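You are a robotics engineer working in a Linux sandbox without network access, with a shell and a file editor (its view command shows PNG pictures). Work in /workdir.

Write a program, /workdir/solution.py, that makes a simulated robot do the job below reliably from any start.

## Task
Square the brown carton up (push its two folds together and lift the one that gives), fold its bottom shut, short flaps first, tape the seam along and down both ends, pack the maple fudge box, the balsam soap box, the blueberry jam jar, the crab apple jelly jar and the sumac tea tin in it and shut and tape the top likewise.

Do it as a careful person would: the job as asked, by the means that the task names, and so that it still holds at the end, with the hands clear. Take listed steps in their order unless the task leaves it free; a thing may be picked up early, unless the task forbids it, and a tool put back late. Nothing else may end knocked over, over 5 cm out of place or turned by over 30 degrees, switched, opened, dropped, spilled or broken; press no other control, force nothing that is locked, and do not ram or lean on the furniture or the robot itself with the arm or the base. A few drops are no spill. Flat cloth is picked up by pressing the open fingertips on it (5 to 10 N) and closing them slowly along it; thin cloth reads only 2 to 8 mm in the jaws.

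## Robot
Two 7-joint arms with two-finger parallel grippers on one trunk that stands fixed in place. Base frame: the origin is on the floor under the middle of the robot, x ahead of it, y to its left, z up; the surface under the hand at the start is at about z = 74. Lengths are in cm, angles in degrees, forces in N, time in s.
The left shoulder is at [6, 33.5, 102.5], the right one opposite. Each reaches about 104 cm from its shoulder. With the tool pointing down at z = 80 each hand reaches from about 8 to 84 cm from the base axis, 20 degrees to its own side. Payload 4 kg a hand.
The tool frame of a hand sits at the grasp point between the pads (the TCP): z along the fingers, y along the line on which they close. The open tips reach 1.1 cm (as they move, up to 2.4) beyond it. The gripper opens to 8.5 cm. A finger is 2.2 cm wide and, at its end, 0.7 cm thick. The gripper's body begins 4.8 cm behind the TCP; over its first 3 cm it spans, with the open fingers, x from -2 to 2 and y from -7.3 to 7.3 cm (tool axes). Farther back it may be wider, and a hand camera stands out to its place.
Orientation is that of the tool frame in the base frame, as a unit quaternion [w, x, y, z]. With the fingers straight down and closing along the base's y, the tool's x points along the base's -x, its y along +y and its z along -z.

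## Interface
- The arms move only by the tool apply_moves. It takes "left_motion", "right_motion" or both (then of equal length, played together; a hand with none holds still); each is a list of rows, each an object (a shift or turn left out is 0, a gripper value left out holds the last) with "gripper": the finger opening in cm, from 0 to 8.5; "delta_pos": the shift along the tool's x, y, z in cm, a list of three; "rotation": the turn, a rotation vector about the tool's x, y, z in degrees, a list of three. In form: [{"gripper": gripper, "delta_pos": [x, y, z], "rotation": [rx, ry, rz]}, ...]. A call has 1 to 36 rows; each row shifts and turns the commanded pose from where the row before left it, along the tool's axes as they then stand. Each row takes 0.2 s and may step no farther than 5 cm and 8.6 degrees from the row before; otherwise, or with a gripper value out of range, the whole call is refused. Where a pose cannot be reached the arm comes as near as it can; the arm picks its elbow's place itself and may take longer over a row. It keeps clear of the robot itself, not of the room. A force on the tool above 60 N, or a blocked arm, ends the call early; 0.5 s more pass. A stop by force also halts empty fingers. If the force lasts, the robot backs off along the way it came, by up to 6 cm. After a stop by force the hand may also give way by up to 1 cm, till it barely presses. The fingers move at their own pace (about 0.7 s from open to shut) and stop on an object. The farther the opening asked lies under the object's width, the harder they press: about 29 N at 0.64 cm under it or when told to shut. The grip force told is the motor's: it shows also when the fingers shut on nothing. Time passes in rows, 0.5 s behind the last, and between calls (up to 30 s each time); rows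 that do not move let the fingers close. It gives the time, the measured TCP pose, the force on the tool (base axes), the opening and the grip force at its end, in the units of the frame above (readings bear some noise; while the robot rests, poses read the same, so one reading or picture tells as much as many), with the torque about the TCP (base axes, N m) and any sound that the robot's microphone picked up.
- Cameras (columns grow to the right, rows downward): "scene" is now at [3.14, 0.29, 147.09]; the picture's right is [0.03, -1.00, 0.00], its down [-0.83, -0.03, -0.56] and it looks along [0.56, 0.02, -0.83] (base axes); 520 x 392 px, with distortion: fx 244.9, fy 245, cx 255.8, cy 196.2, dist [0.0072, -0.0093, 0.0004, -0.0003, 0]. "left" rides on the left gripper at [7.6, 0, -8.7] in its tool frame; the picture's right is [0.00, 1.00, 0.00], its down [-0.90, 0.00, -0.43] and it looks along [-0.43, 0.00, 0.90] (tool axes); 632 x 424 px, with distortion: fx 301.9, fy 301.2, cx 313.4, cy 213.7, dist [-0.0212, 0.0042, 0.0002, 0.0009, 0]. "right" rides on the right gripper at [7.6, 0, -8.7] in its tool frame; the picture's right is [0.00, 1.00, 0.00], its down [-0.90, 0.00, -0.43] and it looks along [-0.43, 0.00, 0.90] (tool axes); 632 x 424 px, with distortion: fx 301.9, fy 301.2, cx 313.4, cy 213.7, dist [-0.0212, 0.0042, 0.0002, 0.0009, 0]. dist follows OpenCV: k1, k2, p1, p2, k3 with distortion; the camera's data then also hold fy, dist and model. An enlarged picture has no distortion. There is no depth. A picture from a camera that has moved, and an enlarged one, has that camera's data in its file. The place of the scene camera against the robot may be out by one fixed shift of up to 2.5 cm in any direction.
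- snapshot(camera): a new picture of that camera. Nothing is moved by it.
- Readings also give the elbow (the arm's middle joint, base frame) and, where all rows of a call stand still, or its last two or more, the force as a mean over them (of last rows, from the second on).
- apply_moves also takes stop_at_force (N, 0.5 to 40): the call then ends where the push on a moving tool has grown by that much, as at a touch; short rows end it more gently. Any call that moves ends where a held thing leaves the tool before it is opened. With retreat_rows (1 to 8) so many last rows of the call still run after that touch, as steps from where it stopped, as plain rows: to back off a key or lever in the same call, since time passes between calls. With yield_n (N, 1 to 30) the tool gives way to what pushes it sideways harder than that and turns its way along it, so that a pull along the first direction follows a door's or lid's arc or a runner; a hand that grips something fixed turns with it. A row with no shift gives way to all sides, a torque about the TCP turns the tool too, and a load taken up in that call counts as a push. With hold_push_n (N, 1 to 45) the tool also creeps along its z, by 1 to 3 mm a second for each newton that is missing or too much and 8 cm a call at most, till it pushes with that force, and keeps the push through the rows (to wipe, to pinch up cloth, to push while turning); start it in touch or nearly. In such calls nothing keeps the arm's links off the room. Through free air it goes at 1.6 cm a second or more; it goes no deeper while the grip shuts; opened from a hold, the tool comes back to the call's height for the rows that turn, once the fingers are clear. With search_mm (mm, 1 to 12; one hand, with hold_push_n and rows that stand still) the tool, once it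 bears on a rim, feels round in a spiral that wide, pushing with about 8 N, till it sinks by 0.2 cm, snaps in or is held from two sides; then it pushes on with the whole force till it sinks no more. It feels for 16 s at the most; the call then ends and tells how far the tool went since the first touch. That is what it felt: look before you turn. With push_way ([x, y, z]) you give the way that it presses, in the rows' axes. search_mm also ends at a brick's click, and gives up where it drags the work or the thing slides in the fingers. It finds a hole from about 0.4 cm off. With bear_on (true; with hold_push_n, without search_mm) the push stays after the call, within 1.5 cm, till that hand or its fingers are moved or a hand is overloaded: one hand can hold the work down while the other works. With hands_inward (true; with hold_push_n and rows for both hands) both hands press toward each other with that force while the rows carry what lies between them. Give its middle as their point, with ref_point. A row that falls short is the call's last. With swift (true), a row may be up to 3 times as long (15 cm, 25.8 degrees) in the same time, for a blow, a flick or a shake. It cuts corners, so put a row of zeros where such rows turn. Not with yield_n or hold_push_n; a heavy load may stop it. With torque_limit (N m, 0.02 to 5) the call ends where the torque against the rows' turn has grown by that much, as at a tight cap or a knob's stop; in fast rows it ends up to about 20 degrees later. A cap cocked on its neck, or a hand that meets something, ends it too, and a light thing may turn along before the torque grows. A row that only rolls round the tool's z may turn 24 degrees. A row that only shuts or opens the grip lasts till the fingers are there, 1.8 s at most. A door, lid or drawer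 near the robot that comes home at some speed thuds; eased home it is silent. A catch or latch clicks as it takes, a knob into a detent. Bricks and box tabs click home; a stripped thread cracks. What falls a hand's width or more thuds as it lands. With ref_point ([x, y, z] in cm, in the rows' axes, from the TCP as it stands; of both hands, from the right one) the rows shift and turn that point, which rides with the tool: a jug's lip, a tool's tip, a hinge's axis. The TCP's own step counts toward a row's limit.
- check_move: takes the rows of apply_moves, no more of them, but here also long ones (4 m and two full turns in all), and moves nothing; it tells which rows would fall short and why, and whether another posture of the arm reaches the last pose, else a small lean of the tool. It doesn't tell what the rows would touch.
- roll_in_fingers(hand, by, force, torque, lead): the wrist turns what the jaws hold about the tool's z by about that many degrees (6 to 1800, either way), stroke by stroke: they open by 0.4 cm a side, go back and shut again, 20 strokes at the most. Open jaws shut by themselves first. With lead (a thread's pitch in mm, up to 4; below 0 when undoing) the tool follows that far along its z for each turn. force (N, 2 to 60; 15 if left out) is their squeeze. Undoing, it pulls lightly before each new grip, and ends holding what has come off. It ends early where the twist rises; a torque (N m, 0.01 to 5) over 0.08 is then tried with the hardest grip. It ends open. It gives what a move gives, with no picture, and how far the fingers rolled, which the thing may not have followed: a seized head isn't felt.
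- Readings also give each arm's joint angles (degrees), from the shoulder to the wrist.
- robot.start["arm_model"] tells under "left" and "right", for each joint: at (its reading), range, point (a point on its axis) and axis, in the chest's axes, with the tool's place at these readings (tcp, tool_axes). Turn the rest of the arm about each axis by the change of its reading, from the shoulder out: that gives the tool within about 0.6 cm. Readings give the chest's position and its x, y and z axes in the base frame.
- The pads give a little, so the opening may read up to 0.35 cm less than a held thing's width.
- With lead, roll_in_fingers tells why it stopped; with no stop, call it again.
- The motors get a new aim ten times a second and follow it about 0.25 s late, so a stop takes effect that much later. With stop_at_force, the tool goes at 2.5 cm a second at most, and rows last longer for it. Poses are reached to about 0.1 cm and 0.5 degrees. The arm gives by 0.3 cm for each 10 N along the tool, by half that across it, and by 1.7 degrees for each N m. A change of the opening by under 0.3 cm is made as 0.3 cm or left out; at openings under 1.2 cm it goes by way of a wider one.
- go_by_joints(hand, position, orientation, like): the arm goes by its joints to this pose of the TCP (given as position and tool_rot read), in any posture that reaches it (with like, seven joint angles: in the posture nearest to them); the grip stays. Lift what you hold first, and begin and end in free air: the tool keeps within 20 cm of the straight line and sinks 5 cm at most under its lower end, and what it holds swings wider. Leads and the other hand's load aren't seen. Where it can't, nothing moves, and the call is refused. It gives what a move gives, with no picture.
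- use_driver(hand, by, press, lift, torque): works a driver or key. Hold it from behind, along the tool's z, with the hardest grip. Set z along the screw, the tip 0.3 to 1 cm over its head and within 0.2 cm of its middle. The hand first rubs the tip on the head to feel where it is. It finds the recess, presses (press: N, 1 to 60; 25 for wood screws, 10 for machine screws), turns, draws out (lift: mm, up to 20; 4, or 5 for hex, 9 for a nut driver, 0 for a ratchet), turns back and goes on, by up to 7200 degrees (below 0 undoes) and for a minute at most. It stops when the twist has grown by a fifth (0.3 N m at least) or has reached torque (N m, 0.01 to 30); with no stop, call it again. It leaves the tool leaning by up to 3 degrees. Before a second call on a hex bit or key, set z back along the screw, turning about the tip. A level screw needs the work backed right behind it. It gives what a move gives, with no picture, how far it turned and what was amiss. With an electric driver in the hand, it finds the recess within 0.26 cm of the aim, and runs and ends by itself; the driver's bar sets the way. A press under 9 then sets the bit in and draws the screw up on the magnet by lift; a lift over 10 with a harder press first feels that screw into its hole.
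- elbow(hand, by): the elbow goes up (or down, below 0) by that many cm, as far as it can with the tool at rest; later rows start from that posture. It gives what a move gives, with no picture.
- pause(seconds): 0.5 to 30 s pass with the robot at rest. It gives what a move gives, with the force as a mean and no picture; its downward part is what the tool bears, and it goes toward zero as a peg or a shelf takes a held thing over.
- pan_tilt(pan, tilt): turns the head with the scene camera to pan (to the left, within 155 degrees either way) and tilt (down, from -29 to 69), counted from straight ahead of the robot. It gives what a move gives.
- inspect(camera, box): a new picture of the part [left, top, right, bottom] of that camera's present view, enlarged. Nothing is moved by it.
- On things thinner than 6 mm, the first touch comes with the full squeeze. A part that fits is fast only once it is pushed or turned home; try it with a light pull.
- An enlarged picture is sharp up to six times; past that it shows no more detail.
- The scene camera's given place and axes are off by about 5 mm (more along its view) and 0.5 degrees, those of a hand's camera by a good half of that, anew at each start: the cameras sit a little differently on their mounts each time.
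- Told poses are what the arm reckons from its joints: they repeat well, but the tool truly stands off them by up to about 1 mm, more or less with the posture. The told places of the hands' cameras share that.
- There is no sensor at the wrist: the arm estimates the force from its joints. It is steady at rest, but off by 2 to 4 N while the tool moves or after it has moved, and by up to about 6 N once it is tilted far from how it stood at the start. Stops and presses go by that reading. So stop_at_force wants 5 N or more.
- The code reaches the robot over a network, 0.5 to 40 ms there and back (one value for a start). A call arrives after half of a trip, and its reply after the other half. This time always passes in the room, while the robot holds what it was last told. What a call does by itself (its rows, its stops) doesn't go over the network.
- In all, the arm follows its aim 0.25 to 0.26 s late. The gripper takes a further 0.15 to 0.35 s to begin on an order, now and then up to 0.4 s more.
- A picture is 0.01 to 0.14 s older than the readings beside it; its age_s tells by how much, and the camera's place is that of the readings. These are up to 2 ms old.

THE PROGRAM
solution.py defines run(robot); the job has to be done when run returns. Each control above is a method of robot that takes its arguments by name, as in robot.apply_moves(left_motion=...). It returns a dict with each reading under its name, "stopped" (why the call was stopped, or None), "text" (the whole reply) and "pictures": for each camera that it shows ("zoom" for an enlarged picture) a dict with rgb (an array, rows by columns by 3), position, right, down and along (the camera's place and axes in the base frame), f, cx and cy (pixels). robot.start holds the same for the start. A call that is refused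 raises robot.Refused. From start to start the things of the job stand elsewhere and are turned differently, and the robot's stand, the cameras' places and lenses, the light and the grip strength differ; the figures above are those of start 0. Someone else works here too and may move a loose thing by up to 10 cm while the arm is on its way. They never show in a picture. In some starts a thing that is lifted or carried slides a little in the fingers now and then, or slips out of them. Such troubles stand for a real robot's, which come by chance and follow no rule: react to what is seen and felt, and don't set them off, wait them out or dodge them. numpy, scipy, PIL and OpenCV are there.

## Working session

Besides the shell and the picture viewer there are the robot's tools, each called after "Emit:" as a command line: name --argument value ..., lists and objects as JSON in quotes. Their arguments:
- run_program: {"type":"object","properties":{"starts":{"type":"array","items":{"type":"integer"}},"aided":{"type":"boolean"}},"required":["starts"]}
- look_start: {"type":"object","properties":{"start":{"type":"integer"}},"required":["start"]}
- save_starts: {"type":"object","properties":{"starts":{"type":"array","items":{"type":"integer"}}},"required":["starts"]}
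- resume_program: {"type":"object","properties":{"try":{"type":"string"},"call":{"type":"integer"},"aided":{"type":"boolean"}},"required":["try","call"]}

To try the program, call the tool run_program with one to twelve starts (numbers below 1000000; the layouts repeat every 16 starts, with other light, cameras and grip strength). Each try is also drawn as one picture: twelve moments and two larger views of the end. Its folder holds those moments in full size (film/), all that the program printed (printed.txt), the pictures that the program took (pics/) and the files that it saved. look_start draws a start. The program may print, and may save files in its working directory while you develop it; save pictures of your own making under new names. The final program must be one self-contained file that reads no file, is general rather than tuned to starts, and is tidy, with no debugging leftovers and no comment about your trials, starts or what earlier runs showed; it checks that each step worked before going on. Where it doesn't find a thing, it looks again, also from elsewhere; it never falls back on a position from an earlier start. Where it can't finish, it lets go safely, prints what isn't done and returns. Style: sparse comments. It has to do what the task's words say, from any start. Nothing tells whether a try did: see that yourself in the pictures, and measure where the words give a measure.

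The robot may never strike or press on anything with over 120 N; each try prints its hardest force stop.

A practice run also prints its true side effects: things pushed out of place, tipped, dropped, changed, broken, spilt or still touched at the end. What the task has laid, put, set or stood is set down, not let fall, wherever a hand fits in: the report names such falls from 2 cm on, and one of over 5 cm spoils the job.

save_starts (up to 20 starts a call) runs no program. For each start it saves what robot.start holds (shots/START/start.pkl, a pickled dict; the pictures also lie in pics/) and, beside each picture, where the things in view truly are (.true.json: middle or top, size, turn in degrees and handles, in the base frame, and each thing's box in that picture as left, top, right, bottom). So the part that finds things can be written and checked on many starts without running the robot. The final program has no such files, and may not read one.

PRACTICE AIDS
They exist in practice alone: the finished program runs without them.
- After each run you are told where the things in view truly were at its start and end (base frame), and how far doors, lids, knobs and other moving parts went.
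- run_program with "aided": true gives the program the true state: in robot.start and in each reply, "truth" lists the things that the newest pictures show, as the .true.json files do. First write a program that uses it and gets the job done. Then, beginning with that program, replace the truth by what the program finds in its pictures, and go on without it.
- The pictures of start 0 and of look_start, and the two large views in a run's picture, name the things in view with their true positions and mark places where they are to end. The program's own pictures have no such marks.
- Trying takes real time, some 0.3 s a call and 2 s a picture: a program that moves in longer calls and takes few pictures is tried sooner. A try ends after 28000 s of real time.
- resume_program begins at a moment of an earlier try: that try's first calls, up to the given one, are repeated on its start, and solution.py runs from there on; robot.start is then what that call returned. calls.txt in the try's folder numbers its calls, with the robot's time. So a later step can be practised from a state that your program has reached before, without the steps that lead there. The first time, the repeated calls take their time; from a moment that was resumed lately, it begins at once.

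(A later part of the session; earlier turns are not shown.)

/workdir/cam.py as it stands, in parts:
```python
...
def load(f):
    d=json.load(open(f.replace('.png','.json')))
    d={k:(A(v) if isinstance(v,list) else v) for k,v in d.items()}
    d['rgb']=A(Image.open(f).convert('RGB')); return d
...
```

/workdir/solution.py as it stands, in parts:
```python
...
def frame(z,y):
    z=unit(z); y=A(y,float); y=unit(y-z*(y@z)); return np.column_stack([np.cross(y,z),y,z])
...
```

Emit:
run_program --starts '[7]' --aided true

```text
start 7: the program ran to its end; ended at 35 s after 23 calls; force stops 0; side effects: none; picture: runs/005_start7/film.png
truly, at the start (base frame, cm): brown carton middle [42.0, -9.5, 74.2], turned -90.0 degrees; maple fudge box middle [49.1, 7.8, 75.7], turned -24.0 degrees; brown carton inside top [37.5, -9.5, 82.8], turned -90.0 degrees; balsam soap box middle [48.7, 28.8, 75.4], turned -76.0 degrees; blueberry jam jar middle [61.5, 16.0, 77.0], turned -51.0 degrees; crab apple jelly jar middle [28.8, 28.1, 77.0], turned 13.0 degrees; sumac tea tin middle [28.4, 7.9, 77.1], turned -94.0 degrees; brown carton back top flap middle [51.4, -26.5, 75.2], turned to 0.0 degrees (shut 90.0, open 0.0); brown carton front top flap middle [51.4, -9.5, 74.2], turned to 0.0 degrees (shut 90.0, open 0.0); brown carton left top flap middle [51.0, -6.0, 74.9], turned to 0.0 degrees (shut 90.0, open 0.0); brown carton back wall middle [42.0, -26.5, 75.2], turned to 178.0 degrees (shut 90.0, open 0.0); brown carton left wall middle [42.0, -6.0, 74.9], turned to 2.0 degrees (shut 90.0, open 0.0); brown carton back bottom flap middle [32.6, -26.5, 75.2], turned to 0.0 degrees (shut 90.0, open 0.0); brown carton front bottom flap middle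 [32.6, -9.5, 74.2], turned to 0.0 degrees (shut 90.0, open 0.0); brown carton left bottom flap middle [33.0, -6.0, 74.9], turned to 0.0 degrees (shut 90.0, open 0.0); carton leaflet middle [82.9, -18.0, 87.3], turned -90.0 degrees
truly, at the end (base frame, cm): brown carton middle [42.0, -9.5, 74.2], turned -90.0 degrees; maple fudge box middle [49.1, 7.8, 75.7], turned -24.0 degrees; brown carton inside top [37.5, -9.5, 82.8], turned -90.0 degrees; balsam soap box middle [48.7, 28.8, 75.4], turned -76.0 degrees; blueberry jam jar middle [61.5, 16.0, 77.0], turned -51.0 degrees; crab apple jelly jar middle [28.8, 28.1, 77.0], turned 13.0 degrees; sumac tea tin middle [28.4, 7.9, 77.1], turned -94.0 degrees; brown carton back top flap middle [51.4, -26.5, 75.2], turned to 0.0 degrees (shut 90.0, open 0.0); brown carton back wall middle [42.0, -26.5, 75.2], turned to 178.0 degrees (shut 90.0, open 0.0); brown carton front top flap middle [51.4, -9.5, 74.2], turned to 0.0 degrees (shut 90.0, open 0.0); carton leaflet middle [82.9, -18.0, 87.3], turned -90.0 degrees; brown carton left top flap middle [51.0, -6.0, 74.9], turned to 0.0 degrees (shut 90.0, open 0.0); red tape gun middle [43.8, -52.8, 76.9], turned 5.0 degrees; brown carton back bottom flap middle [32.6, -26.5, 75.2], turned to 0.0 degrees (shut 90.0, open 0.0); brown carton left wall middle [42.0, -6.0, 74.9], turned to 2.0 degrees (shut 90.0, open 0.0); brown carton front bottom flap middle [32.6, -9.5, 74.2], turned to 0.0 degrees (shut 90.0, open 0.0)
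truly, parts that move: brown carton back top flap turns from 90 (shut) to 0 (open) degrees: 0 at the start, 0 to 0 on the way, 0 at the end; brown carton front top flap turns from 90 (shut) to 0 (open) degrees: 0 at the start, 0 to 0 on the way, 0 at the end; brown carton left top flap turns from 90 (shut) to 0 (open) degrees: 0 at the start, 0 to 0 on the way, 0 at the end; brown carton back wall turns from 90 (shut) to 0 (open) degrees: 178 at the start, 178 to 178 on the way, 178 at the end; brown carton left wall turns from 90 (shut) to 0 (open) degrees: 2 at the start, 2 to 2 on the way, 2 at the end; brown carton back bottom flap turns from 90 (shut) to 0 (open) degrees: 0 at the start, 0 to 0 on the way, 0 at the end; brown carton front bottom flap turns from 90 (shut) to 0 (open) degrees: 0 at the start, 0 to 0 on the way, 0 at the end; brown carton left bottom flap turns from 90 (shut) to 0 (open) degrees: 0 at the start, 0 to 0 on the way, 0 at the end
0, 3.5], 'yaw': -24.0, 'tilt': 0, 'foot_top_z': [74.0, 77.5]}, {'name': 'brown carton inside', 'top': [37.5, -9.5, 82.8], 'size': [22.8, 15.8], 'yaw': -90.0}, {'name': 'balsam soap box', 'centre': [48.7, 28.8, 75.4], 'size': [7.5, 4.8, 2.8], 'yaw': -76.0, 'tilt': 0, 'foot_top_z': [74.0, 76.8]}, {'name': 'blueberry jam jar', 'centre': [61.5, 16.0, 77.0], 'size': [4.8, 4.8, 6.0], 'yaw': -51.0, 'tilt': 0, 'foot_top_z': [74.0, 80.0]}, {'name': 'crab apple jelly jar', 'centre': [28.8, 28.1, 77.0], 'size': [4.8, 4.8, 6.0], 'yaw': 13.0, 'tilt': 0, 'foot_top_z': [74.0, 80.0]}, {'name': 'sumac tea tin', 'centre': [28.4, 7.9, 77.1], 'size': [5.1, 5.1, 6.2], 'yaw': -94.0, 'tilt': 0, 'foot_top_z': [74.0, 80.2]}, {'name': 'brown carton back top flap', 'centre': [51.4, -26.5, 75.2], 'handles': [[54.8, -26.5, 75.2]], 'moves':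 'turns', 'axis': [0.0, 1.0, 0.0], 'pivot': [47.1, -26.5, 75.2], 'now': 0.0, 'shut_open': [90.0, 0.0]}, {'name': 'brown carton back wall', 'centre': [42.0, -26.5, 75.2], 'moves': 'turns', 'axis': [-1.0, 0.0, 0.0], 'pivot': [42.0, -38.5, 75.0], 'now': 178.0, 'shut_open': [90.0, 0.0]}, {'name': 'brown carton front top flap', 'centre': [51.4, -9.5, 74.2], 'handles': [[54.9, -9.5, 74.2]], 'moves': 'turns', 'axis': [0.0, -1.0, 0.0], 'pivot': [47.1, -9.5, 74.2], 'now': 0.0, 'shut_open': [90.0, 0.0]}, {'name': 'carton leaflet', 'centre': [82.9, -18.0, 87.3], 'size': [42.0, 19.3, 26.5], 'yaw': -90.0, 'tilt': 0, 'foot_top_z': [74.0, 100.5]}, {'name': 'brown carton left top flap', 'centre': [51.0, -6.0, 74.9], 'handles': [[54.5, -6.0, 74.9]], 'moves': 'turns', 'axis': [0.0, 1.0, -0.03], 'pivot': [46.7, -6.0, 74.9], 'now': 0.0, 'shut_open': [90.0, 0.0]}, {'name': 'red tape gun', 'centre': [43.8, -52.8, 76.9], 'size': [30.7, 12.5, 5.8], 'yaw': 5.0, 'tilt': 0, 'foot_top_z': [74.0, 79.8], 'handles': [[34.7, -55.3, 76.9]]}, {'name': 'brown carton back bottom flap', 'centre': [32.6, -26.5, 75.2], 'handles': [[29.1, -30.4, 75.2]], 'moves': 'turns', 'axis': [0.0, -1.0, 0.0], 'pivot': [36.9, -26.5, 75.2], 'now': 0.0, 'shut_open': [90.0, 0.0]}, {'name': 'brown carton left wall', 'centre': [42.0, -6.0, 74.9], 'moves': 'turns', 'axis': [-1.0, 0.0, 0.0], 'pivot': [42.0, -14.5, 75.0], 'now': 2.0, 'shut_open': [90.0, 0.0]}, {'name': 'brown carton front bottom flap', 'centre': [32.6, -9.5, 74.2], 'handles': [[29.1, -5.6, 74.2]], 'moves': 'turns', 'axis': [0.0, 1.0, 0.0], 'pivot': [36.9, -9.5, 74.2], 'now': 0.0, 'shut_open': [90.0, 0.0]}], 'pictures': {}}
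['Refused', 'start']
```

```bash
cd /workdir; cut -c1-330 runs/005_start7/printed.txt
```

```text
start 0.0 [51.73, -16.72, 101.07] [0.001, 0.0, 1.0, 0.0] [0.0, 0.0, 0.0] 8.53 None [] 16
<class 'list'> [{'name': 'brown carton', 'centre': [42.0, -9.5, 74.2], 'size': [24.0, 10.1, 0.4], 'yaw': -90.0, 'tilt': 0, 'foot_top_z': [74.0, 74.3]}, {'name': 'maple fudge box', 'centre': [49.1, 7.8, 75.7], 'size': [8.5, 5.0, 3.5], 'yaw': -24.0, 'tilt': 0, 'foot_top_z': [74.0, 77.5]}, {'name': 'brown carton insi
x 1.9 [51.82, -30.14, 101.06] [0.002, -0.002, 1.0, -0.001] [0.5, 0.8, -1.5] 0.0 None ["right joints allow a turn about the tool's z of"] 16
zero 3.4 [51.71, -30.27, 101.06] [0.002, -0.001, 1.0, -0.001] [1.0, 1.0, -0.8] 0.0 None ['left_mean force', 'right_mean force', "right joints allow a turn about the tool's z of"] 16
pause 4.9 [51.76, -30.19, 101.05] [0.003, -0.001, 1.0, -0.001] [1.0, 0.5, -0.7] 0.0 None ['left_mean force', 'right_mean force'] 16
x 6.0 [51.72, -16.69, 101.09] [0.002, -0.001, 1.0, -0.002] [0.3, 0.2, -1.1] 0.0 None ["right joints allow a turn about the tool's z of"] 16
x 7.9 [51.85, -30.09, 101.07] [0.002, -0.002, 1.0, -0.001] [1.7, 1.0, 0.2] 0.0 None ["right joints allow a turn about the tool's z of"] 16
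x 9.8 [51.76, -16.8, 101.09] [0.003, -0.001, 1.0, -0.001] [1.0, 1.8, -0.2] 0.0 None ["right joints allow a turn about the tool's z of"] 16
pause 11.3 [51.75, -16.8, 101.08] [0.003, -0.001, 1.0, -0.001] [1.0, 1.8, -0.3] 0.0 None ['left_mean force', 'right_mean force'] 16
right [ 60 -30  79] -> [59.92, -29.8, 79.01] None [-15.7, 52.6, -34.3, 84.4, 33.4, 53.5, 151.9]
touch 15.9 [59.89, -29.86, 76.38] [0.0, -0.001, 1.0, 0.003] [0.7, 0.2, 1.8] 0.0 stopped in row 7 (right hand): the force on the tool changed by as much as was asked; the commanded pose now lies on the row's line, as far along as the tool got ["right joints allow a turn about the tool's z of", 'stopped in row 7 (right hand)'] 16
time_s: 15.9
left_position: [47.99, 25.46, 107.6]
left_tool_rot: [0.0, 0.001, 1.0, -0.002]
left_force: [0.2, 0.6, -0.1]
left_torque: [-0.1, -0.02, 0.06]
left_finger_gap: 8.53
left_grip_force: 0.1
left_joint angles: [-11.9, 18.6, -31.0, 81.4, 9.4, 82.6, 161.1]
left_elbow: [18.69, 36.3, 142.5]
right_position: [59.89, -29.86, 76.38]
right_tool_rot: [0.0, -0.001, 1.0, 0.003]
right_force: [0.7, 0.2, 1.8]
right_torque: [-0.09, 0.0, -0.08]
right_finger_gap: 0.0
right_grip_force: 16.8
right_joint angles: [-15.2, 54.9, -33.1, 85.2, 34.9, 50.5, 150.8]
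right_elbow: [38.81, -42.6, 127.0]
right joints allow a turn about the tool's z of: [360.0, -40.0]
chest position: [0.0, -0.0, 102.51]
chest axes: [[1.0, 0.0, 0.0], [0.0, 1.0, 0.0], [0.0, 0.0, 1.0]]
head pan, tilt: [4.6, 59.0]
stopped in row 7 (right hand): the force on the tool changed by as much as was asked; the commanded pose now lies on the row's line, as far along as the tool got
zero 17.8 [59.92, -29.79, 76.38] [0.0, -0.002, 1.0, 0.003] [1.0, 0.5, 2.4] 0.0 None ['left_mean force', 'right_mean force', "right joints allow a turn about the tool's z of"] 16
press 18.9 [59.93, -29.79, 76.38] [0.0, -0.001, 1.0, 0.002] [-2.7, -0.3, 13.9] 0.0 None ["right joints allow a turn about the tool's z of"] 16
zero 20.0 [59.93, -29.79, 76.38] [0.0, -0.001, 1.0, 0.002] [-2.7, -0.3, 13.8] 0.0 None ['left_mean force', 'right_mean force', "right joints allow a turn about the tool's z of"] 16
zero 21.1 [59.93, -29.79, 76.38] [0.0, -0.001, 1.0, 0.002] [-2.7, -0.3, 13.7] 0.0 None ['left_mean force', 'right_mean force', "right joints allow a turn about the tool's z of"] 16
press 22.1 [59.92, -29.79, 76.38] [0.001, -0.001, 1.0, 0.002] [-5.5, -0.7, 21.2] 0.0 None ["right joints allow a turn about the tool's z of"] 16
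zero 23.2 [59.93, -29.79, 76.38] [0.0, -0.001, 1.0, 0.002] [-5.2, -0.7, 20.8] 0.0 None ['left_mean force', 'right_mean force', "right joints allow a turn about the tool's z of"] 16
left 25.0 [59.93, -29.79, 76.38] [0.0, -0.001, 1.0, 0.002] [-5.0, -0.6, 20.6] 0.0 None ["left joints allow a turn about the tool's z of"] 16
zero 26.2 [59.93, -29.79, 76.38] [0.0, -0.001, 1.0, 0.002] [-5.2, -0.7, 20.8] 0.0 None ['left_mean force', 'right_mean force', "right joints allow a turn about the tool's z of"] 16
up 27.3 [59.91, -29.89, 78.32] [-0.003, -0.001, 1.0, 0.002] [1.8, 1.1, -3.1] 0.0 None ["right joints allow a turn about the tool's z of"] 16
zero 28.4 [59.91, -29.87, 78.27] [-0.003, -0.001, 1.0, 0.002] [1.9, 1.1, -3.1] 0.0 None ['left_mean force', 'right_mean force', "right joints allow a turn about the tool's z of"] 16
open 30.9 [59.91, -29.87, 78.36] [-0.003, -0.001, 1.0, 0.002] [2.1, 0.7, -3.0] 8.53 None ['left_mean force', 'right_mean force', "right joints allow a turn about the tool's z of"] 16
touch 33.1 [59.88, -29.81, 75.13] [-0.003, -0.001, 1.0, 0.002] [0.8, 0.6, 0.8] 8.53 stopped in row 8 (right hand): the force on the tool changed by as much as was asked; the commanded pose now lies on the row's line, as far along as the tool got ["right joints allow a turn about the tool's z of", 'stopped in row 8 (right hand)']
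up 35.2 [59.9, -29.89, 83.09] [-0.003, -0.001, 1.0, 0.002] [-1.3, 0.1, -1.2] 8.53 None ["right joints allow a turn about the tool's z of"] 16
{'stopped': None, 'text': 'right hand would fall short: row 1 (row 1: joint 7 at its end (1 is at the shoulder); short by 31.6 cm and 0.0 degrees; no clear posture reaches the last pose from here)', 'right hand would fall short': 'row 1 (row 1: joint 7 at its end (1 is at the shoulder); short by 31.6 cm and 0.0 degrees; no clear
['Refused', 'start']
```

```bash
cd /workdir
cat > lib.py <<'EOF'
import numpy as np
import cv2
from scipy.spatial.transform import Rotation as Rot

A = np.array
UP = A([0.0, 0.0, 1.0])
HANDS = ('left', 'right')


def unit(v):
    v = A(v, float)
    return v / np.linalg.norm(v)


def rot(axis, deg):
    return Rot.from_rotvec(unit(axis) * np.radians(deg)).as_matrix()


def rotvec(R):
    return Rot.from_matrix(R).as_rotvec()


def from_quat(q):
    return Rot.from_quat([q[1], q[2], q[3], q[0]]).as_matrix()


def to_quat(R):
    x, y, z, w = Rot.from_matrix(R).as_quat()
    return [float(w), float(x), float(y), float(z)]


def tool(z, x):
    """Tool axes with the fingers along z and the camera's side toward x."""
    z = unit(z)
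    x = unit(A(x, float) - z * (A(x, float) @ z))
    return np.column_stack([x, np.cross(z, x), z])


def between(a, b, t):
    turn = Rot.from_rotvec(rotvec(a[1].T @ b[1]) * t).as_matrix()
    return a[0] + (b[0] - a[0]) * t, a[1] @ turn


def tip_reach(gap):
    return 2.38 - 1.25 * (gap / 8.5) ** 2.4


class Arm:
    """Kinematics of one arm, in the base frame."""

    def __init__(self, start, hand):
        model = start['arm_model'][hand]
        chest, axes = A(start['chest position']), A(start['chest axes']).T
        self.side = 1 if hand == 'left' else -1
        self.at = np.radians(model['at'])
        self.low, self.high = np.radians(model['range']).T
        self.point = A(model['point']) @ axes.T + chest
        self.axis = A([unit(a) for a in model['axis']]) @ axes.T
        self.tcp = axes @ model['tcp'] + chest
        self.axes = axes @ A(model['tool_axes']).T
        self.cross = [np.cross(np.eye(3), a) for a in self.axis]

    def forward(self, q):
        R, t = np.eye(3), np.zeros(3)
        points, axes = np.empty((7, 3)), np.empty((7, 3))
        for i, angle in enumerate(q - self.at):
            points[i], axes[i] = R @ self.point[i] + t, R @ self.axis[i]
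            K = self.cross[i]
            R = R @ (np.eye(3) + np.sin(angle) * K + (1 - np.cos(angle)) * K @ K)
            t = points[i] - R @ self.point[i]
        return R @ self.tcp + t, R @ self.axes, points, axes

    def solve(self, pose, q, rounds=40):
        q = A(q, float)
        for _ in range(rounds):
            p, R, points, axes = self.forward(q)
            miss = np.r_[(pose[0] - p) / 30, cv2.Rodrigues(pose[1] @ R.T)[0].ravel()]
            size = np.linalg.norm(miss)
            if size < 2e-3:
                return q
            J = np.vstack([np.cross(axes, p - points).T / 30, axes.T])
            step = J.T @ np.linalg.solve(J @ J.T + 2e-3 * np.eye(6), miss * min(1, 0.5 / size))
            q = np.clip(q + step, self.low, self.high)
        return None

    def cost(self, q):
        _, _, points, _ = self.forward(q)
        room = np.degrees(np.minimum(q - self.low, self.high - q))
        elbow, wrist = points[3], points[5]
        cost = np.sum(np.maximum(0, 1 - room / 30) ** 2) * 4
        cost += (max(0, 118 - elbow[2]) / 15) ** 2 + (max(0, 30 - self.side * elbow[1]) / 20) ** 2
        cost += (max(0, 15 - abs(np.degrees(q[5]))) / 15) ** 2
        return cost + 0.1 * (q[2] ** 2 + q[4] ** 2) + (q[1] < 0) * 0.5

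    def posture(self, poses, near=None):
        """The joint angles at the first pose from which all the poses are best reached."""
        seeds = [] if near is None else [np.radians(near)]
        for q1 in (-60, -20, 20):
            for q3 in (-50, 0, 50):
                for q5, q6 in ((0, 70), (80, 60), (-80, 60), (0, -50)):
                    seeds.append(np.radians([q1, 40, q3, 80, q5, q6, 0]))
        best = (np.inf, None)
        for seed in seeds:
            q = seed.copy()
            q[6] = self.spin(q, poses[0][1])
            q = first = self.solve(poses[0], q)
            worst = 0
            for pose in poses:
                q = None if q is None else self.solve(pose, q)
                worst = np.inf if q is None else max(worst, self.cost(q))
                if worst >= best[0]:
                    break
            else:
                best = (worst, np.degrees(first))
        return best

    def spin(self, q, R):
        _, now, _, axes = self.forward(q)
        angle = q[6] + np.arctan2(np.cross(now[:, 0], R[:, 0]) @ axes[6], now[:, 0] @ R[:, 0])
        return np.clip((angle + np.pi) % (2 * np.pi) - np.pi, self.low[6], self.high[6])


class Bot:
    """Moves the hands through poses (position, axes) given in the base frame."""

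    def __init__(self, robot):
        self.robot = robot
        self.now = robot.start
        self.aim = {h: self.pose(h) for h in HANDS}

    def pose(self, hand):
        return A(self.now[hand + '_position']), from_quat(self.now[hand + '_tool_rot'])

    def force(self, hand):
        return A(self.now[hand + '_force'])

    def gap(self, hand):
        return self.now[hand + '_finger_gap']

    def joints(self, hand):
        return self.now[hand + '_joint angles']

    def move(self, step=4.5, turn=8.0, grip=None, rest=0, **kw):
        """left=/right= are a pose or equally long lists of poses. True if all rows were run."""
        paths = {h: kw.pop(h) for h in HANDS if h in kw}
        paths = {h: [p] if isinstance(p, tuple) else list(p) for h, p in paths.items()}
        grip = grip or {}
        dense = {h: [self.aim[h]] for h in {*paths, *grip}}
        for i in range(max(map(len, paths.values()), default=0)):
            legs = {h: (dense[h][-1], paths[h][i] if h in paths else dense[h][-1]) for h in dense}
            n = max(max(np.linalg.norm(b[0] - a[0]) / step, np.degrees(np.linalg.norm(rotvec(a[1].T @ b[1]))) / turn)
                    for a, b in legs.values())
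            n = max(1, int(np.ceil(n - 1e-6)))
            for h, (a, b) in legs.items():
                dense[h] += [between(a, b, (k + 1) / n) for k in range(n)]
        rows = {}
        for h, poses in dense.items():
            poses += [poses[-1]] * rest
            rows[h] = [{'delta_pos': (a[1].T @ (b[0] - a[0])).tolist(),
                        'rotation': np.degrees(rotvec(a[1].T @ b[1])).tolist()} for a, b in zip(poses, poses[1:])]
            if h in grip:
                rows[h][0]['gripper'] = float(grip[h])
        count = len(next(iter(rows.values())))
        for i in range(0, count, 36):
            self.now = self.robot.apply_moves(**{h + '_motion': r[i:i + 36] for h, r in rows.items()}, **kw)
            short = any('out of reach' in key for key in self.now)
            if self.now['stopped'] or short:
                print('!!', self.now['stopped'], [(k, v) for k, v in self.now.items() if 'out of reach' in k])  # DBG
                self.aim.update({h: self.pose(h) for h in rows})
                return False
            self.aim.update({h: dense[h][min(i + 36, count)] for h in rows})
        return True

    def grip(self, **gaps):
        return self.move(grip=gaps, rest=1)

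    def swing(self, hand, pose, like=None):
        self.now = self.robot.go_by_joints(hand=hand, position=pose[0].tolist(), orientation=to_quat(pose[1]),
                                           **({} if like is None else {'like': list(map(float, like))}))
        self.aim[hand] = self.pose(hand)
EOF
cat > dbg.py <<'EOF'


def tru(b, tag='', cam='scene', box=None):
    r = b.robot.inspect(camera=cam, box=box) if box else b.robot.snapshot(camera=cam)
    T = {t['name'].replace('brown carton ', ''): t for t in r.get('truth', [])}
    c = T.get('brown carton', {})
    ab = lambda n: ''.join(w[0] for w in n.split())
    print(tag, 't=%.0f' % r.get('time_s', b.now['time_s']), c.get('centre'), c.get('yaw'), c.get('tilt'),
          ' '.join('%s=%.0f' % (ab(n), t['now']) for n, t in sorted(T.items()) if 'now' in t and 'lap' in n or n == 'left wall' or n == 'right wall' or n == 'back wall'),
          'FL', b.force('left'), 'FR', b.force('right'))
    return T


def st(b, tag=''):
    print(tag, 't=%.0f' % b.now['time_s'], *[(h[0], b.now[h + '_position'], b.now[h + '_force'], b.gap(h), np.round(b.joints(h)).astype(int).tolist()) for h in HANDS],
          [v for k, v in b.now.items() if 'sound' in k or 'heard' in k] or '')
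EOF
cat > e.py <<'EOF'


def run(robot):
    b = Bot(robot)
    arms = {h: Arm(robot.start, h) for h in HANDS}
    T = {t['name']: t for t in robot.start['truth']}
    c = A(T['brown carton']['centre']); c[2] = 74
    Y = A([0, 1., 0]); X = A([1., 0, 0])
    g = 5.0
    tr = tip_reach(g)
    RL = tool(-UP, Y); RR = tool(-UP, -Y)
    pl = c + Y * (12.3 + 1.1 + 0.3) + UP * (tr + 0.15)
    pr = c - Y * (29.3 + 1.1 + 0.8) + UP * (tr + 0.25)
    for h, p, R in (('right', pr, RR), ('left', pl, RL)):
        cost, q = arms[h].posture([(p + UP * 15, R), (p, R)])
        print(h, cost, q)
        b.swing(h, (p + UP * 15, R), q)
    b.move(left=(pl + UP * 2, RL), right=(pr + UP * 2, RR), grip={'left': g, 'right': g})
    b.move(left=(pl, RL), right=(pr, RR), step=1)
    st(b)
    b.move(right=(pr + Y * 3, RR), step=0.3, stop_at_force=8)
    st(b, 'touch')
    tru(b)
    p0 = b.aim['right'][0] + Y * 0.4
    b.move(right=(p0, RR)); st(b)
    def arc(a):
        a = np.radians(a); a0 = np.radians(2)
        return p0 + 17 * (Y * (np.cos(a0) - np.cos(a)) + UP * (np.sin(a) - np.sin(a0))), RR
    for a0, a1 in ((2, 10), (10, 30), (30, 60)):
        b.move(right=[arc(a) for a in np.linspace(a0, a1, 6)[1:]], step=1)
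        tru(b, a1)
    corner = pl - UP * tr - Y * 1.1
    Q = rot(X, -30)
    b.move(left=(corner + Q @ (pl - corner) + UP * 1.1, Q @ RL))
    tru(b, 'tilt')
    for a0, a1 in ((60, 75), (75, 90)):
        b.move(right=[arc(a) for a in np.linspace(a0, a1, 6)[1:]], step=1)
        tru(b, a1)
    b.move(right=[arc(a) for a in np.linspace(90, 60, 6)[1:]], step=1)
    tru(b, 'back60')
    b.move(right=(b.aim['right'][0] - Y * 10, RR), step=1)
    tru(b, 'away')
    robot.pause(seconds=10)
    tru(b, 'later')
EOF
cat > mk.sh <<'EOF'
#!/bin/bash
cat lib.py dbg.py "$@" > solution.py; python3 -c "import ast;ast.parse(open('solution.py').read())"
EOF
chmod +x mk.sh; ./mk.sh e.py; python3 -c "
from lib import *
import pickle,time
s=pickle.load(open('shots/7/start.pkl','rb'))
a=Arm(s,'right'); print(a.forward(np.radians([-15.2, 54.9, -33.1, 85.2, 34.9, 50.5, 150.8]))[:2])
t=time.time(); print(a.posture([(A([42,-40,90.]),tool(-UP,[0,-1,0]))]),time.time()-t)
"
```

```text
(array([ 59.85725799, -29.8535326 ,  76.36448591]), array([[-0.99999951, -0.00145464, -0.00143908],
       [-0.0014628 ,  0.99998228,  0.00579833],
       [ 0.00143058,  0.0058011 , -0.99998361]]))
(np.float64(8.831594632710156e-05), array([-12.40960431,  18.95371479,  -1.55715659, 113.86220701,
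         0.68884312,  47.19270781, -79.5145794 ])) 0.05995488166809082
```

Emit:
run_program --starts '[7]' --aided true

```text
start 7: the program ran to its end; ended at 61 s after 25 calls; force stops 0; side effects: gift carton left is still touched; picture: runs/006_start7/film.png
truly, at the start (base frame, cm): brown carton middle [42.0, -9.5, 74.2], turned -90.0 degrees; maple fudge box middle [49.1, 7.8, 75.7], turned -24.0 degrees; brown carton inside top [37.5, -9.5, 82.8], turned -90.0 degrees; balsam soap box middle [48.7, 28.8, 75.4], turned -76.0 degrees; blueberry jam jar middle [61.5, 16.0, 77.0], turned -51.0 degrees; crab apple jelly jar middle [28.8, 28.1, 77.0], turned 13.0 degrees; sumac tea tin middle [28.4, 7.9, 77.1], turned -94.0 degrees; brown carton back top flap middle [51.4, -26.5, 75.2], turned to 0.0 degrees (shut 90.0, open 0.0); brown carton front top flap middle [51.4, -9.5, 74.2], turned to 0.0 degrees (shut 90.0, open 0.0); brown carton left top flap middle [51.0, -6.0, 74.9], turned to 0.0 degrees (shut 90.0, open 0.0); brown carton back wall middle [42.0, -26.5, 75.2], turned to 178.0 degrees (shut 90.0, open 0.0); brown carton left wall middle [42.0, -6.0, 74.9], turned to 2.0 degrees (shut 90.0, open 0.0); brown carton back bottom flap middle [32.6, -26.5, 75.2], turned to 0.0 degrees (shut 90.0, open 0.0); brown carton front bottom flap middle [32.6, -9.5, 74.2], turned to 0.0 degrees (shut 90.0, open 0.0); brown carton left bottom flap middle [33.0, -6.0, 74.9], turned to 0.0 degrees (shut 90.0, open 0.0); carton leaflet middle [82.9, -18.0, 87.3], turned -90.0 degrees
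truly, at the end (base frame, cm): brown carton middle [42.2, -6.8, 74.5], turned -90.0 degrees; maple fudge box middle [49.5, 10.7, 75.7], turned -28.0 degrees; brown carton inside top [37.7, -7.0, 83.2], turned -90.0 degrees; balsam soap box middle [48.7, 28.8, 75.4], turned -76.0 degrees; blueberry jam jar middle [61.5, 16.0, 77.0], turned -51.0 degrees; crab apple jelly jar middle [28.8, 28.1, 77.0], turned 13.0 degrees; sumac tea tin middle [28.3, 8.9, 77.1], turned -91.0 degrees; brown carton left wall middle [42.2, -2.6, 78.2], turned to 22.2 degrees (shut 90.0, open 0.0); brown carton left bottom flap middle [33.2, -2.6, 78.2], turned to 0.0 degrees (shut 90.0, open 0.0); brown carton left top flap middle [51.2, -2.7, 78.2], turned to 0.0 degrees (shut 90.0, open 0.0); brown carton front bottom flap middle [32.8, -6.7, 74.5], turned to -0.0 degrees (shut 90.0, open 0.0); brown carton front top flap middle [51.6, -6.8, 74.5], turned to 0.1 degrees (shut 90.0, open 0.0); brown carton right wall middle [42.2, -26.8, 77.2], turned to 22.2 degrees (shut 90.0, open 0.0); red tape gun middle [43.8, -52.8, 76.9], turned 5.0 degrees; brown carton back wall middle [42.2, -22.7, 80.9], turned to 157.8 degrees (shut 90.0, open 0.0); brown carton right bottom flap middle [33.2, -26.8, 77.2], turned to -0.0 degrees (shut 90.0, open 0.0)
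truly, parts that move: brown carton back top flap turns from 90 (shut) to 0 (open) degrees: 0 at the start, 0 to 0 on the way, 0 at the end; brown carton front top flap turns from 90 (shut) to 0 (open) degrees: 0 at the start, 0 to 0.1 on the way, 0.1 at the end; brown carton left top flap turns from 90 (shut) to 0 (open) degrees: 0 at the start, 0 to 0 on the way, 0 at the end; brown carton back wall turns from 90 (shut) to 0 (open) degrees: 178 at the start, 90.6 to 178 on the way, 157.8 at the end; brown carton left wall turns from 90 (shut) to 0 (open) degrees: 2 at the start, 2 to 89.4 on the way, 22.2 at the end; brown carton back bottom flap turns from 90 (shut) to 0 (open) degrees: 0 at the start, 0 to 0 on the way, 0 at the end; brown carton front bottom flap turns from 90 (shut) to 0 (open) degrees: 0 at the start, 0 to 0 on the way, -0 at the end; brown carton left bottom flap turns from 90 (shut) to 0 (open) degrees: 0 at the start, 0 to 0 on the way, 0 at the end
right 0.17846019288404574 [-17.96409228  18.10914976  -7.20876035 112.35884555   2.94642336
  49.70544485 -80.78987982]
left 0.29650088377814926 [  22.37897277   30.71413904  -24.29146687   94.74995491   14.39682609
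   57.6457542  -141.43016728]
 t=30 ('l', [41.94, 4.22, 76.12], [-0.1, -0.1, -2.2], 5.04, [28, 44, -16, 103, 20, 35, -146]) ('r', [41.97, -40.76, 76.29], [1.2, 0.3, 0.4], 5.04, [-15, 37, -4, 121, 6, 22, -84]) 
!! stopped in row 10 (right hand): the force on the tool changed by as much as was asked; the commanded pose now lies on the row's line, as far along as the tool got []
touch t=32 ('l', [41.97, 4.53, 76.11], [0.4, -0.8, -1.0], 5.04, [28, 44, -16, 103, 20, 36, -146]) ('r', [42.02, -38.75, 76.26], [-0.2, -0.4, 0.4], 5.04, [-12, 36, -3, 122, 5, 22, -86]) 
 t=32 [42.1, -8.6, 74.2] -90.0 0 bbf=0 btf=0 bw=178 fbf=0 ftf=0 lbf=0 ltf=0 lw=2 FL [ 0.4 -0.8 -1. ] FR [-0.2 -0.4  0.4]
 t=33 ('l', [41.97, 4.75, 76.11], [0.5, 2.2, -0.2], 5.04, [28, 44, -16, 103, 20, 36, -146]) ('r', [41.98, -38.5, 76.29], [0.1, -5.3, 0.6], 5.04, [-11, 36, -3, 122, 5, 22, -87]) 
10 t=35 [42.1, -8.2, 74.9] -90.0 3 bbf=0 btf=0 bw=178 fbf=0 ftf=0 lbf=0 ltf=0 lw=2 FL [0.1 3.8 1.4] FR [-0.6 -6.1  0.3]
30 t=37 [42.1, -7.5, 76.5] -90.0 11 bbf=0 btf=0 bw=178 fbf=0 ftf=0 lbf=0 ltf=-0 lw=2 FL [-0.1 12.1  2.9] FR [ -1.2 -17.5   1.4]
!! stopped in row 10 (right hand): the arm was blocked; the commanded pose is now the measured one []
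60 t=40 [42.3, -6.0, 78.5] -89.0 21 bbf=0 btf=0 bw=178 fbf=0 ftf=-0 lbf=0 ltf=0 lw=2 FL [-0.8  1.1 -0.4] FR [-0.1 -1.4 -1.1]
tilt t=42 [42.3, -5.8, 79.2] -90.0 20 bbf=0 btf=0 bw=178 fbf=0 ftf=-0 lbf=0 ltf=0 lw=2 FL [-0.4  6.   1.1] FR [-0.5 -5.8 -0.9]
75 t=44 [42.1, -6.7, 74.7] -90.0 2 bbf=0 btf=0 bw=106 fbf=0 ftf=-0 lbf=0 ltf=0 lw=74 rbf=-0 FL [ 0.2  3.  -0.7] FR [ 1.8 -5.   0.4]
90 t=46 [42.1, -6.8, 74.7] -90.0 3 bbf=0 btf=0 bw=91 fbf=0 ftf=0 lbf=0 ltf=0 lw=89 rbf=-0 FL [ 0.2  2.5 -0.9] FR [ 0.1 -2.4  0.2]
back60 t=48 [42.2, -6.7, 74.6] -90.0 2 bbf=0 btf=0 bw=123 fbf=-0 ftf=0 lbf=0 ltf=0 lw=57 rbf=-0 FL [0.5 1.8 0.1] FR [0.6 1.1 1.4]
away t=51 [42.2, -6.7, 74.5] -90.0 2 bbf=0 bw=158 fbf=-0 ftf=0 lbf=0 ltf=0 lw=22 rbf=-0 FL [0.7 1.5 0.8] FR [-0.4 -0.3  0. ]
later t=51 [42.2, -6.8, 74.5] -90.0 2 bbf=0 bw=158 fbf=-0 ftf=0 lbf=0 ltf=0 lw=22 rbf=-0 FL [0.7 1.5 0.8] FR [-0.4 -0.3  0. ]
```

```bash
cd /workdir; ls runs/006_start7/pics/*.png | tr '\n' ' '; cat > crop.py <<'EOF'
import sys,glob
from PIL import Image, ImageDraw
# crop.py run pattern cols scale [l t r b]
run,pat,cols,scale=sys.argv[1],sys.argv[2],int(sys.argv[3]),float(sys.argv[4])
box=list(map(int,sys.argv[5:9])) if len(sys.argv)>8 else None
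run=sorted(glob.glob('runs/*'))[-1] if run=='last' else sorted(glob.glob(f'runs/{run}*'))[-1]
sl=slice(None)
if '@' in pat:
    pat,s=pat.split('@'); sl=slice(*[int(x) if x else None for x in s.split(':')])
fs=[f for f in sorted(glob.glob(f'{run}/{pat}')) if '/000_' not in f][sl]
ims=[]
for f in fs:
    im=Image.open(f).convert('RGB')
    if box: im=im.crop(box)
    im=im.resize((int(im.width*scale),int(im.height*scale)),Image.LANCZOS)
    ImageDraw.Draw(im).text((3,3),f.split('/')[-1],fill=(255,255,0)); ims.append(im)
w=max(i.width for i in ims);h=max(i.height for i in ims)
M=Image.new('RGB',(w*min(cols,len(ims)),h*((len(ims)+cols-1)//cols)))
for k,i in enumerate(ims): M.paste(i,((k%cols)*w,(k//cols)*h))
M.save('v/m.png'); print(run,len(ims),M.size)
EOF
python3 crop.py last 'pics/*scene.png@2:' 4 1.3 180 90 430 280
```

```text
runs/006_start7/pics/000_left.png runs/006_start7/pics/000_right.png runs/006_start7/pics/000_scene.png runs/006_start7/pics/008_scene.png runs/006_start7/pics/011_scene.png runs/006_start7/pics/013_scene.png runs/006_start7/pics/015_scene.png runs/006_start7/pics/017_scene.png runs/006_start7/pics/019_scene.png runs/006_start7/pics/021_scene.png runs/006_start7/pics/023_scene.png runs/006_start7/pics/025_scene.png runs/006_start7/pics/028_scene.png runs/006_start7 8 (1300, 494)
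```

View /workdir/v/m.png

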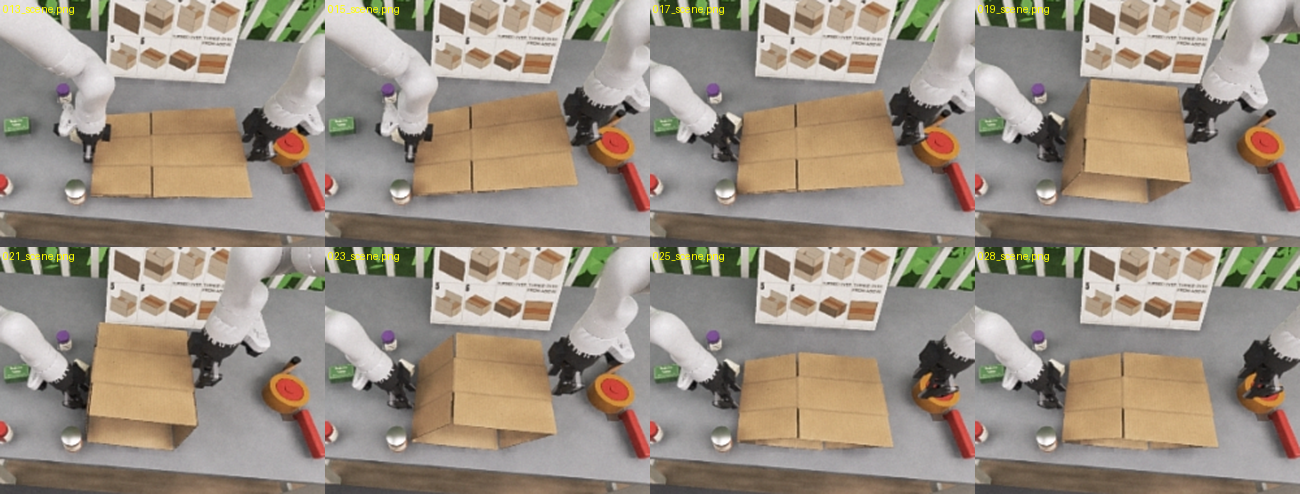

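```bash
cd /workdir; cat > e.py <<'EOF'


def run(robot):
    b = Bot(robot)
    arms = {h: Arm(robot.start, h) for h in HANDS}
    T = {t['name']: t for t in robot.start['truth']}
    c = A(T['brown carton']['centre']); c[2] = 74
    Y = A([0, 1., 0]); X = A([1., 0, 0])
    g = 5.0
    tr = tip_reach(g)
    RL = tool(-UP, Y); RR = tool(-UP, -Y)
    pl = c + Y * (12.3 + 1.1 + 0.3) + UP * (tr + 0.15)
    pr = c - Y * (29.3 + 1.1 + 0.8) + UP * (tr + 0.25)
    for h, p, R in (('right', pr, RR), ('left', pl, RL)):
        cost, q = arms[h].posture([(p + UP * 15, R), (p, R)])
        b.swing(h, (p + UP * 15, R), q)
    b.move(left=(pl + UP * 2, RL), right=(pr + UP * 2, RR), grip={'left': g, 'right': g})
    b.move(left=(pl, RL), right=(pr, RR), step=1)
    b.move(right=(pr + Y * 1.0, RR), left=(pl - Y * 0.5, RL), step=0.3)
    for k in range(1, 12):
        ok = b.move(right=(pr + Y * (1.0 + 0.4 * k) + UP * 0.3, RR), left=(pl - Y * (0.5 + 0.4 * k), RL), step=0.3, rest=2)
        print(k, [(b.pose(h)[0] - b.aim[h][0]).round(2).tolist() for h in HANDS], [np.degrees(rotvec(b.pose(h)[1] @ b.aim[h][1].T)).round(1).tolist() for h in HANDS])
        T = tru(b, k)
        if T['left wall']['now'] > 10 or not ok: break
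    st(b)
EOF
./mk.sh e.py
```

```text
(no output)
```

Emit:
run_program --starts '[7]' --aided true

```text
start 7: the program ran to its end; ended at 43 s after 21 calls; force stops 0; side effects: gift carton right is still touched; gift carton back is still touched; gift carton left is still touched; picture: runs/007_start7/film.png
truly, at the start (base frame, cm): brown carton middle [42.0, -9.5, 74.2], turned -90.0 degrees; maple fudge box middle [49.1, 7.8, 75.7], turned -24.0 degrees; brown carton inside top [37.5, -9.5, 82.8], turned -90.0 degrees; balsam soap box middle [48.7, 28.8, 75.4], turned -76.0 degrees; blueberry jam jar middle [61.5, 16.0, 77.0], turned -51.0 degrees; crab apple jelly jar middle [28.8, 28.1, 77.0], turned 13.0 degrees; sumac tea tin middle [28.4, 7.9, 77.1], turned -94.0 degrees; brown carton back top flap middle [51.4, -26.5, 75.2], turned to 0.0 degrees (shut 90.0, open 0.0); brown carton front top flap middle [51.4, -9.5, 74.2], turned to 0.0 degrees (shut 90.0, open 0.0); brown carton left top flap middle [51.0, -6.0, 74.9], turned to 0.0 degrees (shut 90.0, open 0.0); brown carton back wall middle [42.0, -26.5, 75.2], turned to 178.0 degrees (shut 90.0, open 0.0); brown carton left wall middle [42.0, -6.0, 74.9], turned to 2.0 degrees (shut 90.0, open 0.0); brown carton back bottom flap middle [32.6, -26.5, 75.2], turned to 0.0 degrees (shut 90.0, open 0.0); brown carton front bottom flap middle [32.6, -9.5, 74.2], turned to 0.0 degrees (shut 90.0, open 0.0); brown carton left bottom flap middle [33.0, -6.0, 74.9], turned to 0.0 degrees (shut 90.0, open 0.0); carton leaflet middle [82.9, -18.0, 87.3], turned -90.0 degrees
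truly, at the end (base frame, cm): brown carton middle [41.8, -8.6, 74.2], turned -90.0 degrees; maple fudge box middle [49.1, 7.8, 75.7], turned -24.0 degrees; brown carton inside top [37.3, -8.6, 82.9], turned -90.0 degrees; balsam soap box middle [48.7, 28.8, 75.4], turned -76.0 degrees; blueberry jam jar middle [61.5, 16.0, 77.0], turned -51.0 degrees; crab apple jelly jar middle [28.8, 28.1, 77.0], turned 13.0 degrees; sumac tea tin middle [28.4, 7.9, 77.1], turned -94.0 degrees; brown carton left wall middle [41.8, -5.1, 75.0], turned to 3.1 degrees (shut 90.0, open 0.0); brown carton right wall middle [41.9, -29.1, 74.6], turned to 3.1 degrees (shut 90.0, open 0.0); brown carton left top flap middle [50.8, -5.0, 75.0], turned to 0.0 degrees (shut 90.0, open 0.0); brown carton back wall middle [41.9, -25.6, 75.5], turned to 176.9 degrees (shut 90.0, open 0.0); brown carton left bottom flap middle [32.8, -5.2, 75.0], turned to 0.0 degrees (shut 90.0, open 0.0); brown carton right top flap middle [50.9, -29.1, 74.7], turned to 0.1 degrees (shut 90.0, open 0.0); brown carton right bottom flap middle [32.9, -29.2, 74.6], turned to 0.0 degrees (shut 90.0, open 0.0); red tape gun middle [43.8, -52.8, 76.9], turned 5.0 degrees; brown carton front top flap middle [51.2, -8.6, 74.2], turned to 0.3 degrees (shut 90.0, open 0.0)
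truly, parts that move: brown carton back top flap turns from 90 (shut) to 0 (open) degrees: 0 at the start, 0 to 0 on the way, 0 at the end; brown carton front top flap turns from 90 (shut) to 0 (open) degrees: 0 at the start, 0 to 0.3 on the way, 0.3 at the end; brown carton left top flap turns from 90 (shut) to 0 (open) degrees: 0 at the start, 0 to 0 on the way, 0 at the end; brown carton back wall turns from 90 (shut) to 0 (open) degrees: 178 at the start, 176.8 to 178 on the way, 176.9 at the end; brown carton left wall turns from 90 (shut) to 0 (open) degrees: 2 at the start, 2 to 3.2 on the way, 3.1 at the end; brown carton back bottom flap turns from 90 (shut) to 0 (open) degrees: 0 at the start, 0 to 0 on the way, 0 at the end; brown carton front bottom flap turns from 90 (shut) to 0 (open) degrees: 0 at the start, 0 to 0.1 on the way, 0.1 at the end; brown carton left bottom flap turns from 90 (shut) to 0 (open) degrees: 0 at the start, 0 to 0 on the way, 0 at the end
1 [[0.03, 0.31, -0.07], [0.04, -0.33, -0.01]] [[0.4, 0.2, 0.2], [-0.3, 0.0, 0.2]]
1 t=33 [42.0, -9.5, 74.2] -90.0 0 bbf=0 btf=0 bw=178 fbf=0 ftf=0 lbf=0 ltf=0 lw=2 FL [0.8 4.7 1.4] FR [-0.6 -6.3 -1.8]
2 [[0.03, 0.71, -0.06], [0.07, -0.7, -0.0]] [[0.9, 0.2, 0.2], [-0.8, 0.0, 0.0]]
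2 t=34 [42.0, -9.5, 74.2] -90.0 0 bbf=0 btf=0 bw=178 fbf=0 ftf=0 lbf=0 ltf=0 lw=2 FL [ 0.4 10.2  3.2] FR [ -0.8 -13.5  -1.3]
3 [[0.04, 1.1, -0.05], [0.07, -1.06, 0.03]] [[1.3, 0.2, 0.2], [-1.0, 0.0, 0.0]]
3 t=36 [42.0, -9.5, 74.2] -90.0 0 bbf=0 btf=0 bw=177 fbf=0 ftf=0 lbf=0 ltf=0 lw=3 FL [-0.8 15.5  4.8] FR [ -1.1 -19.6  -0.9]
4 [[0.08, 1.54, -0.05], [0.11, -1.4, 0.09]] [[1.8, 0.3, 0.2], [-1.5, 0.0, 0.0]]
4 t=37 [42.0, -9.4, 74.2] -90.0 0 bbf=0 btf=0 bw=177 fbf=0 ftf=0 lbf=0 ltf=0 lw=3 FL [-0.2 22.1  7.8] FR [ -0.9 -26.8   0.3]
5 [[0.07, 1.93, -0.06], [0.12, -1.78, 0.1]] [[2.3, 0.3, 0.2], [-1.7, 0.1, 0.0]]
5 t=38 [42.0, -9.4, 74.2] -90.0 0 bbf=0 btf=0 bw=177 fbf=0 ftf=0 lbf=0 ltf=0 lw=3 FL [-1.6 28.   8.9] FR [ -1.  -34.4   0.1]
6 [[0.1, 2.34, -0.05], [0.12, -2.15, 0.14]] [[2.7, 0.4, 0.2], [-1.9, 0.0, -0.2]]
6 t=40 [42.0, -9.4, 74.2] -90.0 0 bbf=0 btf=0 bw=177 fbf=0 ftf=0 lbf=0 ltf=0 lw=3 FL [-0.4 32.8  9.4] FR [ -1.2 -39.5   0.4]
7 [[0.09, 3.02, -0.02], [0.09, -2.2, 0.16]] [[3.8, 0.4, 0.2], [-2.1, 0.0, 0.0]]
7 t=41 [42.0, -9.1, 74.2] -90.0 0 bbf=0 btf=0 bw=177 fbf=0 ftf=0 lbf=0 ltf=0 lw=3 FL [ 2.4 34.3  8.2] FR [ -1.2 -42.6   0.8]
!! stopped in row 4 (left hand): the arm was blocked (hand on something outside); the commanded pose is now the measured one []
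8 [[0.0, 0.0, 0.0], [0.0, 0.0, 0.0]] [[0.0, 0.0, 0.0], [0.0, 0.0, 0.0]]
8 t=43 [41.8, -8.6, 74.2] -90.0 0 bbf=0 btf=0 bw=177 fbf=0 ftf=0 lbf=0 ltf=0 lw=3 FL [-0.1  0.5 -0.8] FR [-0.5 -1.3 -1.7]
 t=43 ('l', [41.77, 4.33, 76.2], [-0.1, 0.5, -0.8], 5.04, [32, 46, -14, 99, 20, 42, -149]) ('r', [42.03, -38.7, 76.74], [-0.5, -1.3, -1.7], 5.0, [-7, 35, 0, 122, 5, 22, -87])
```

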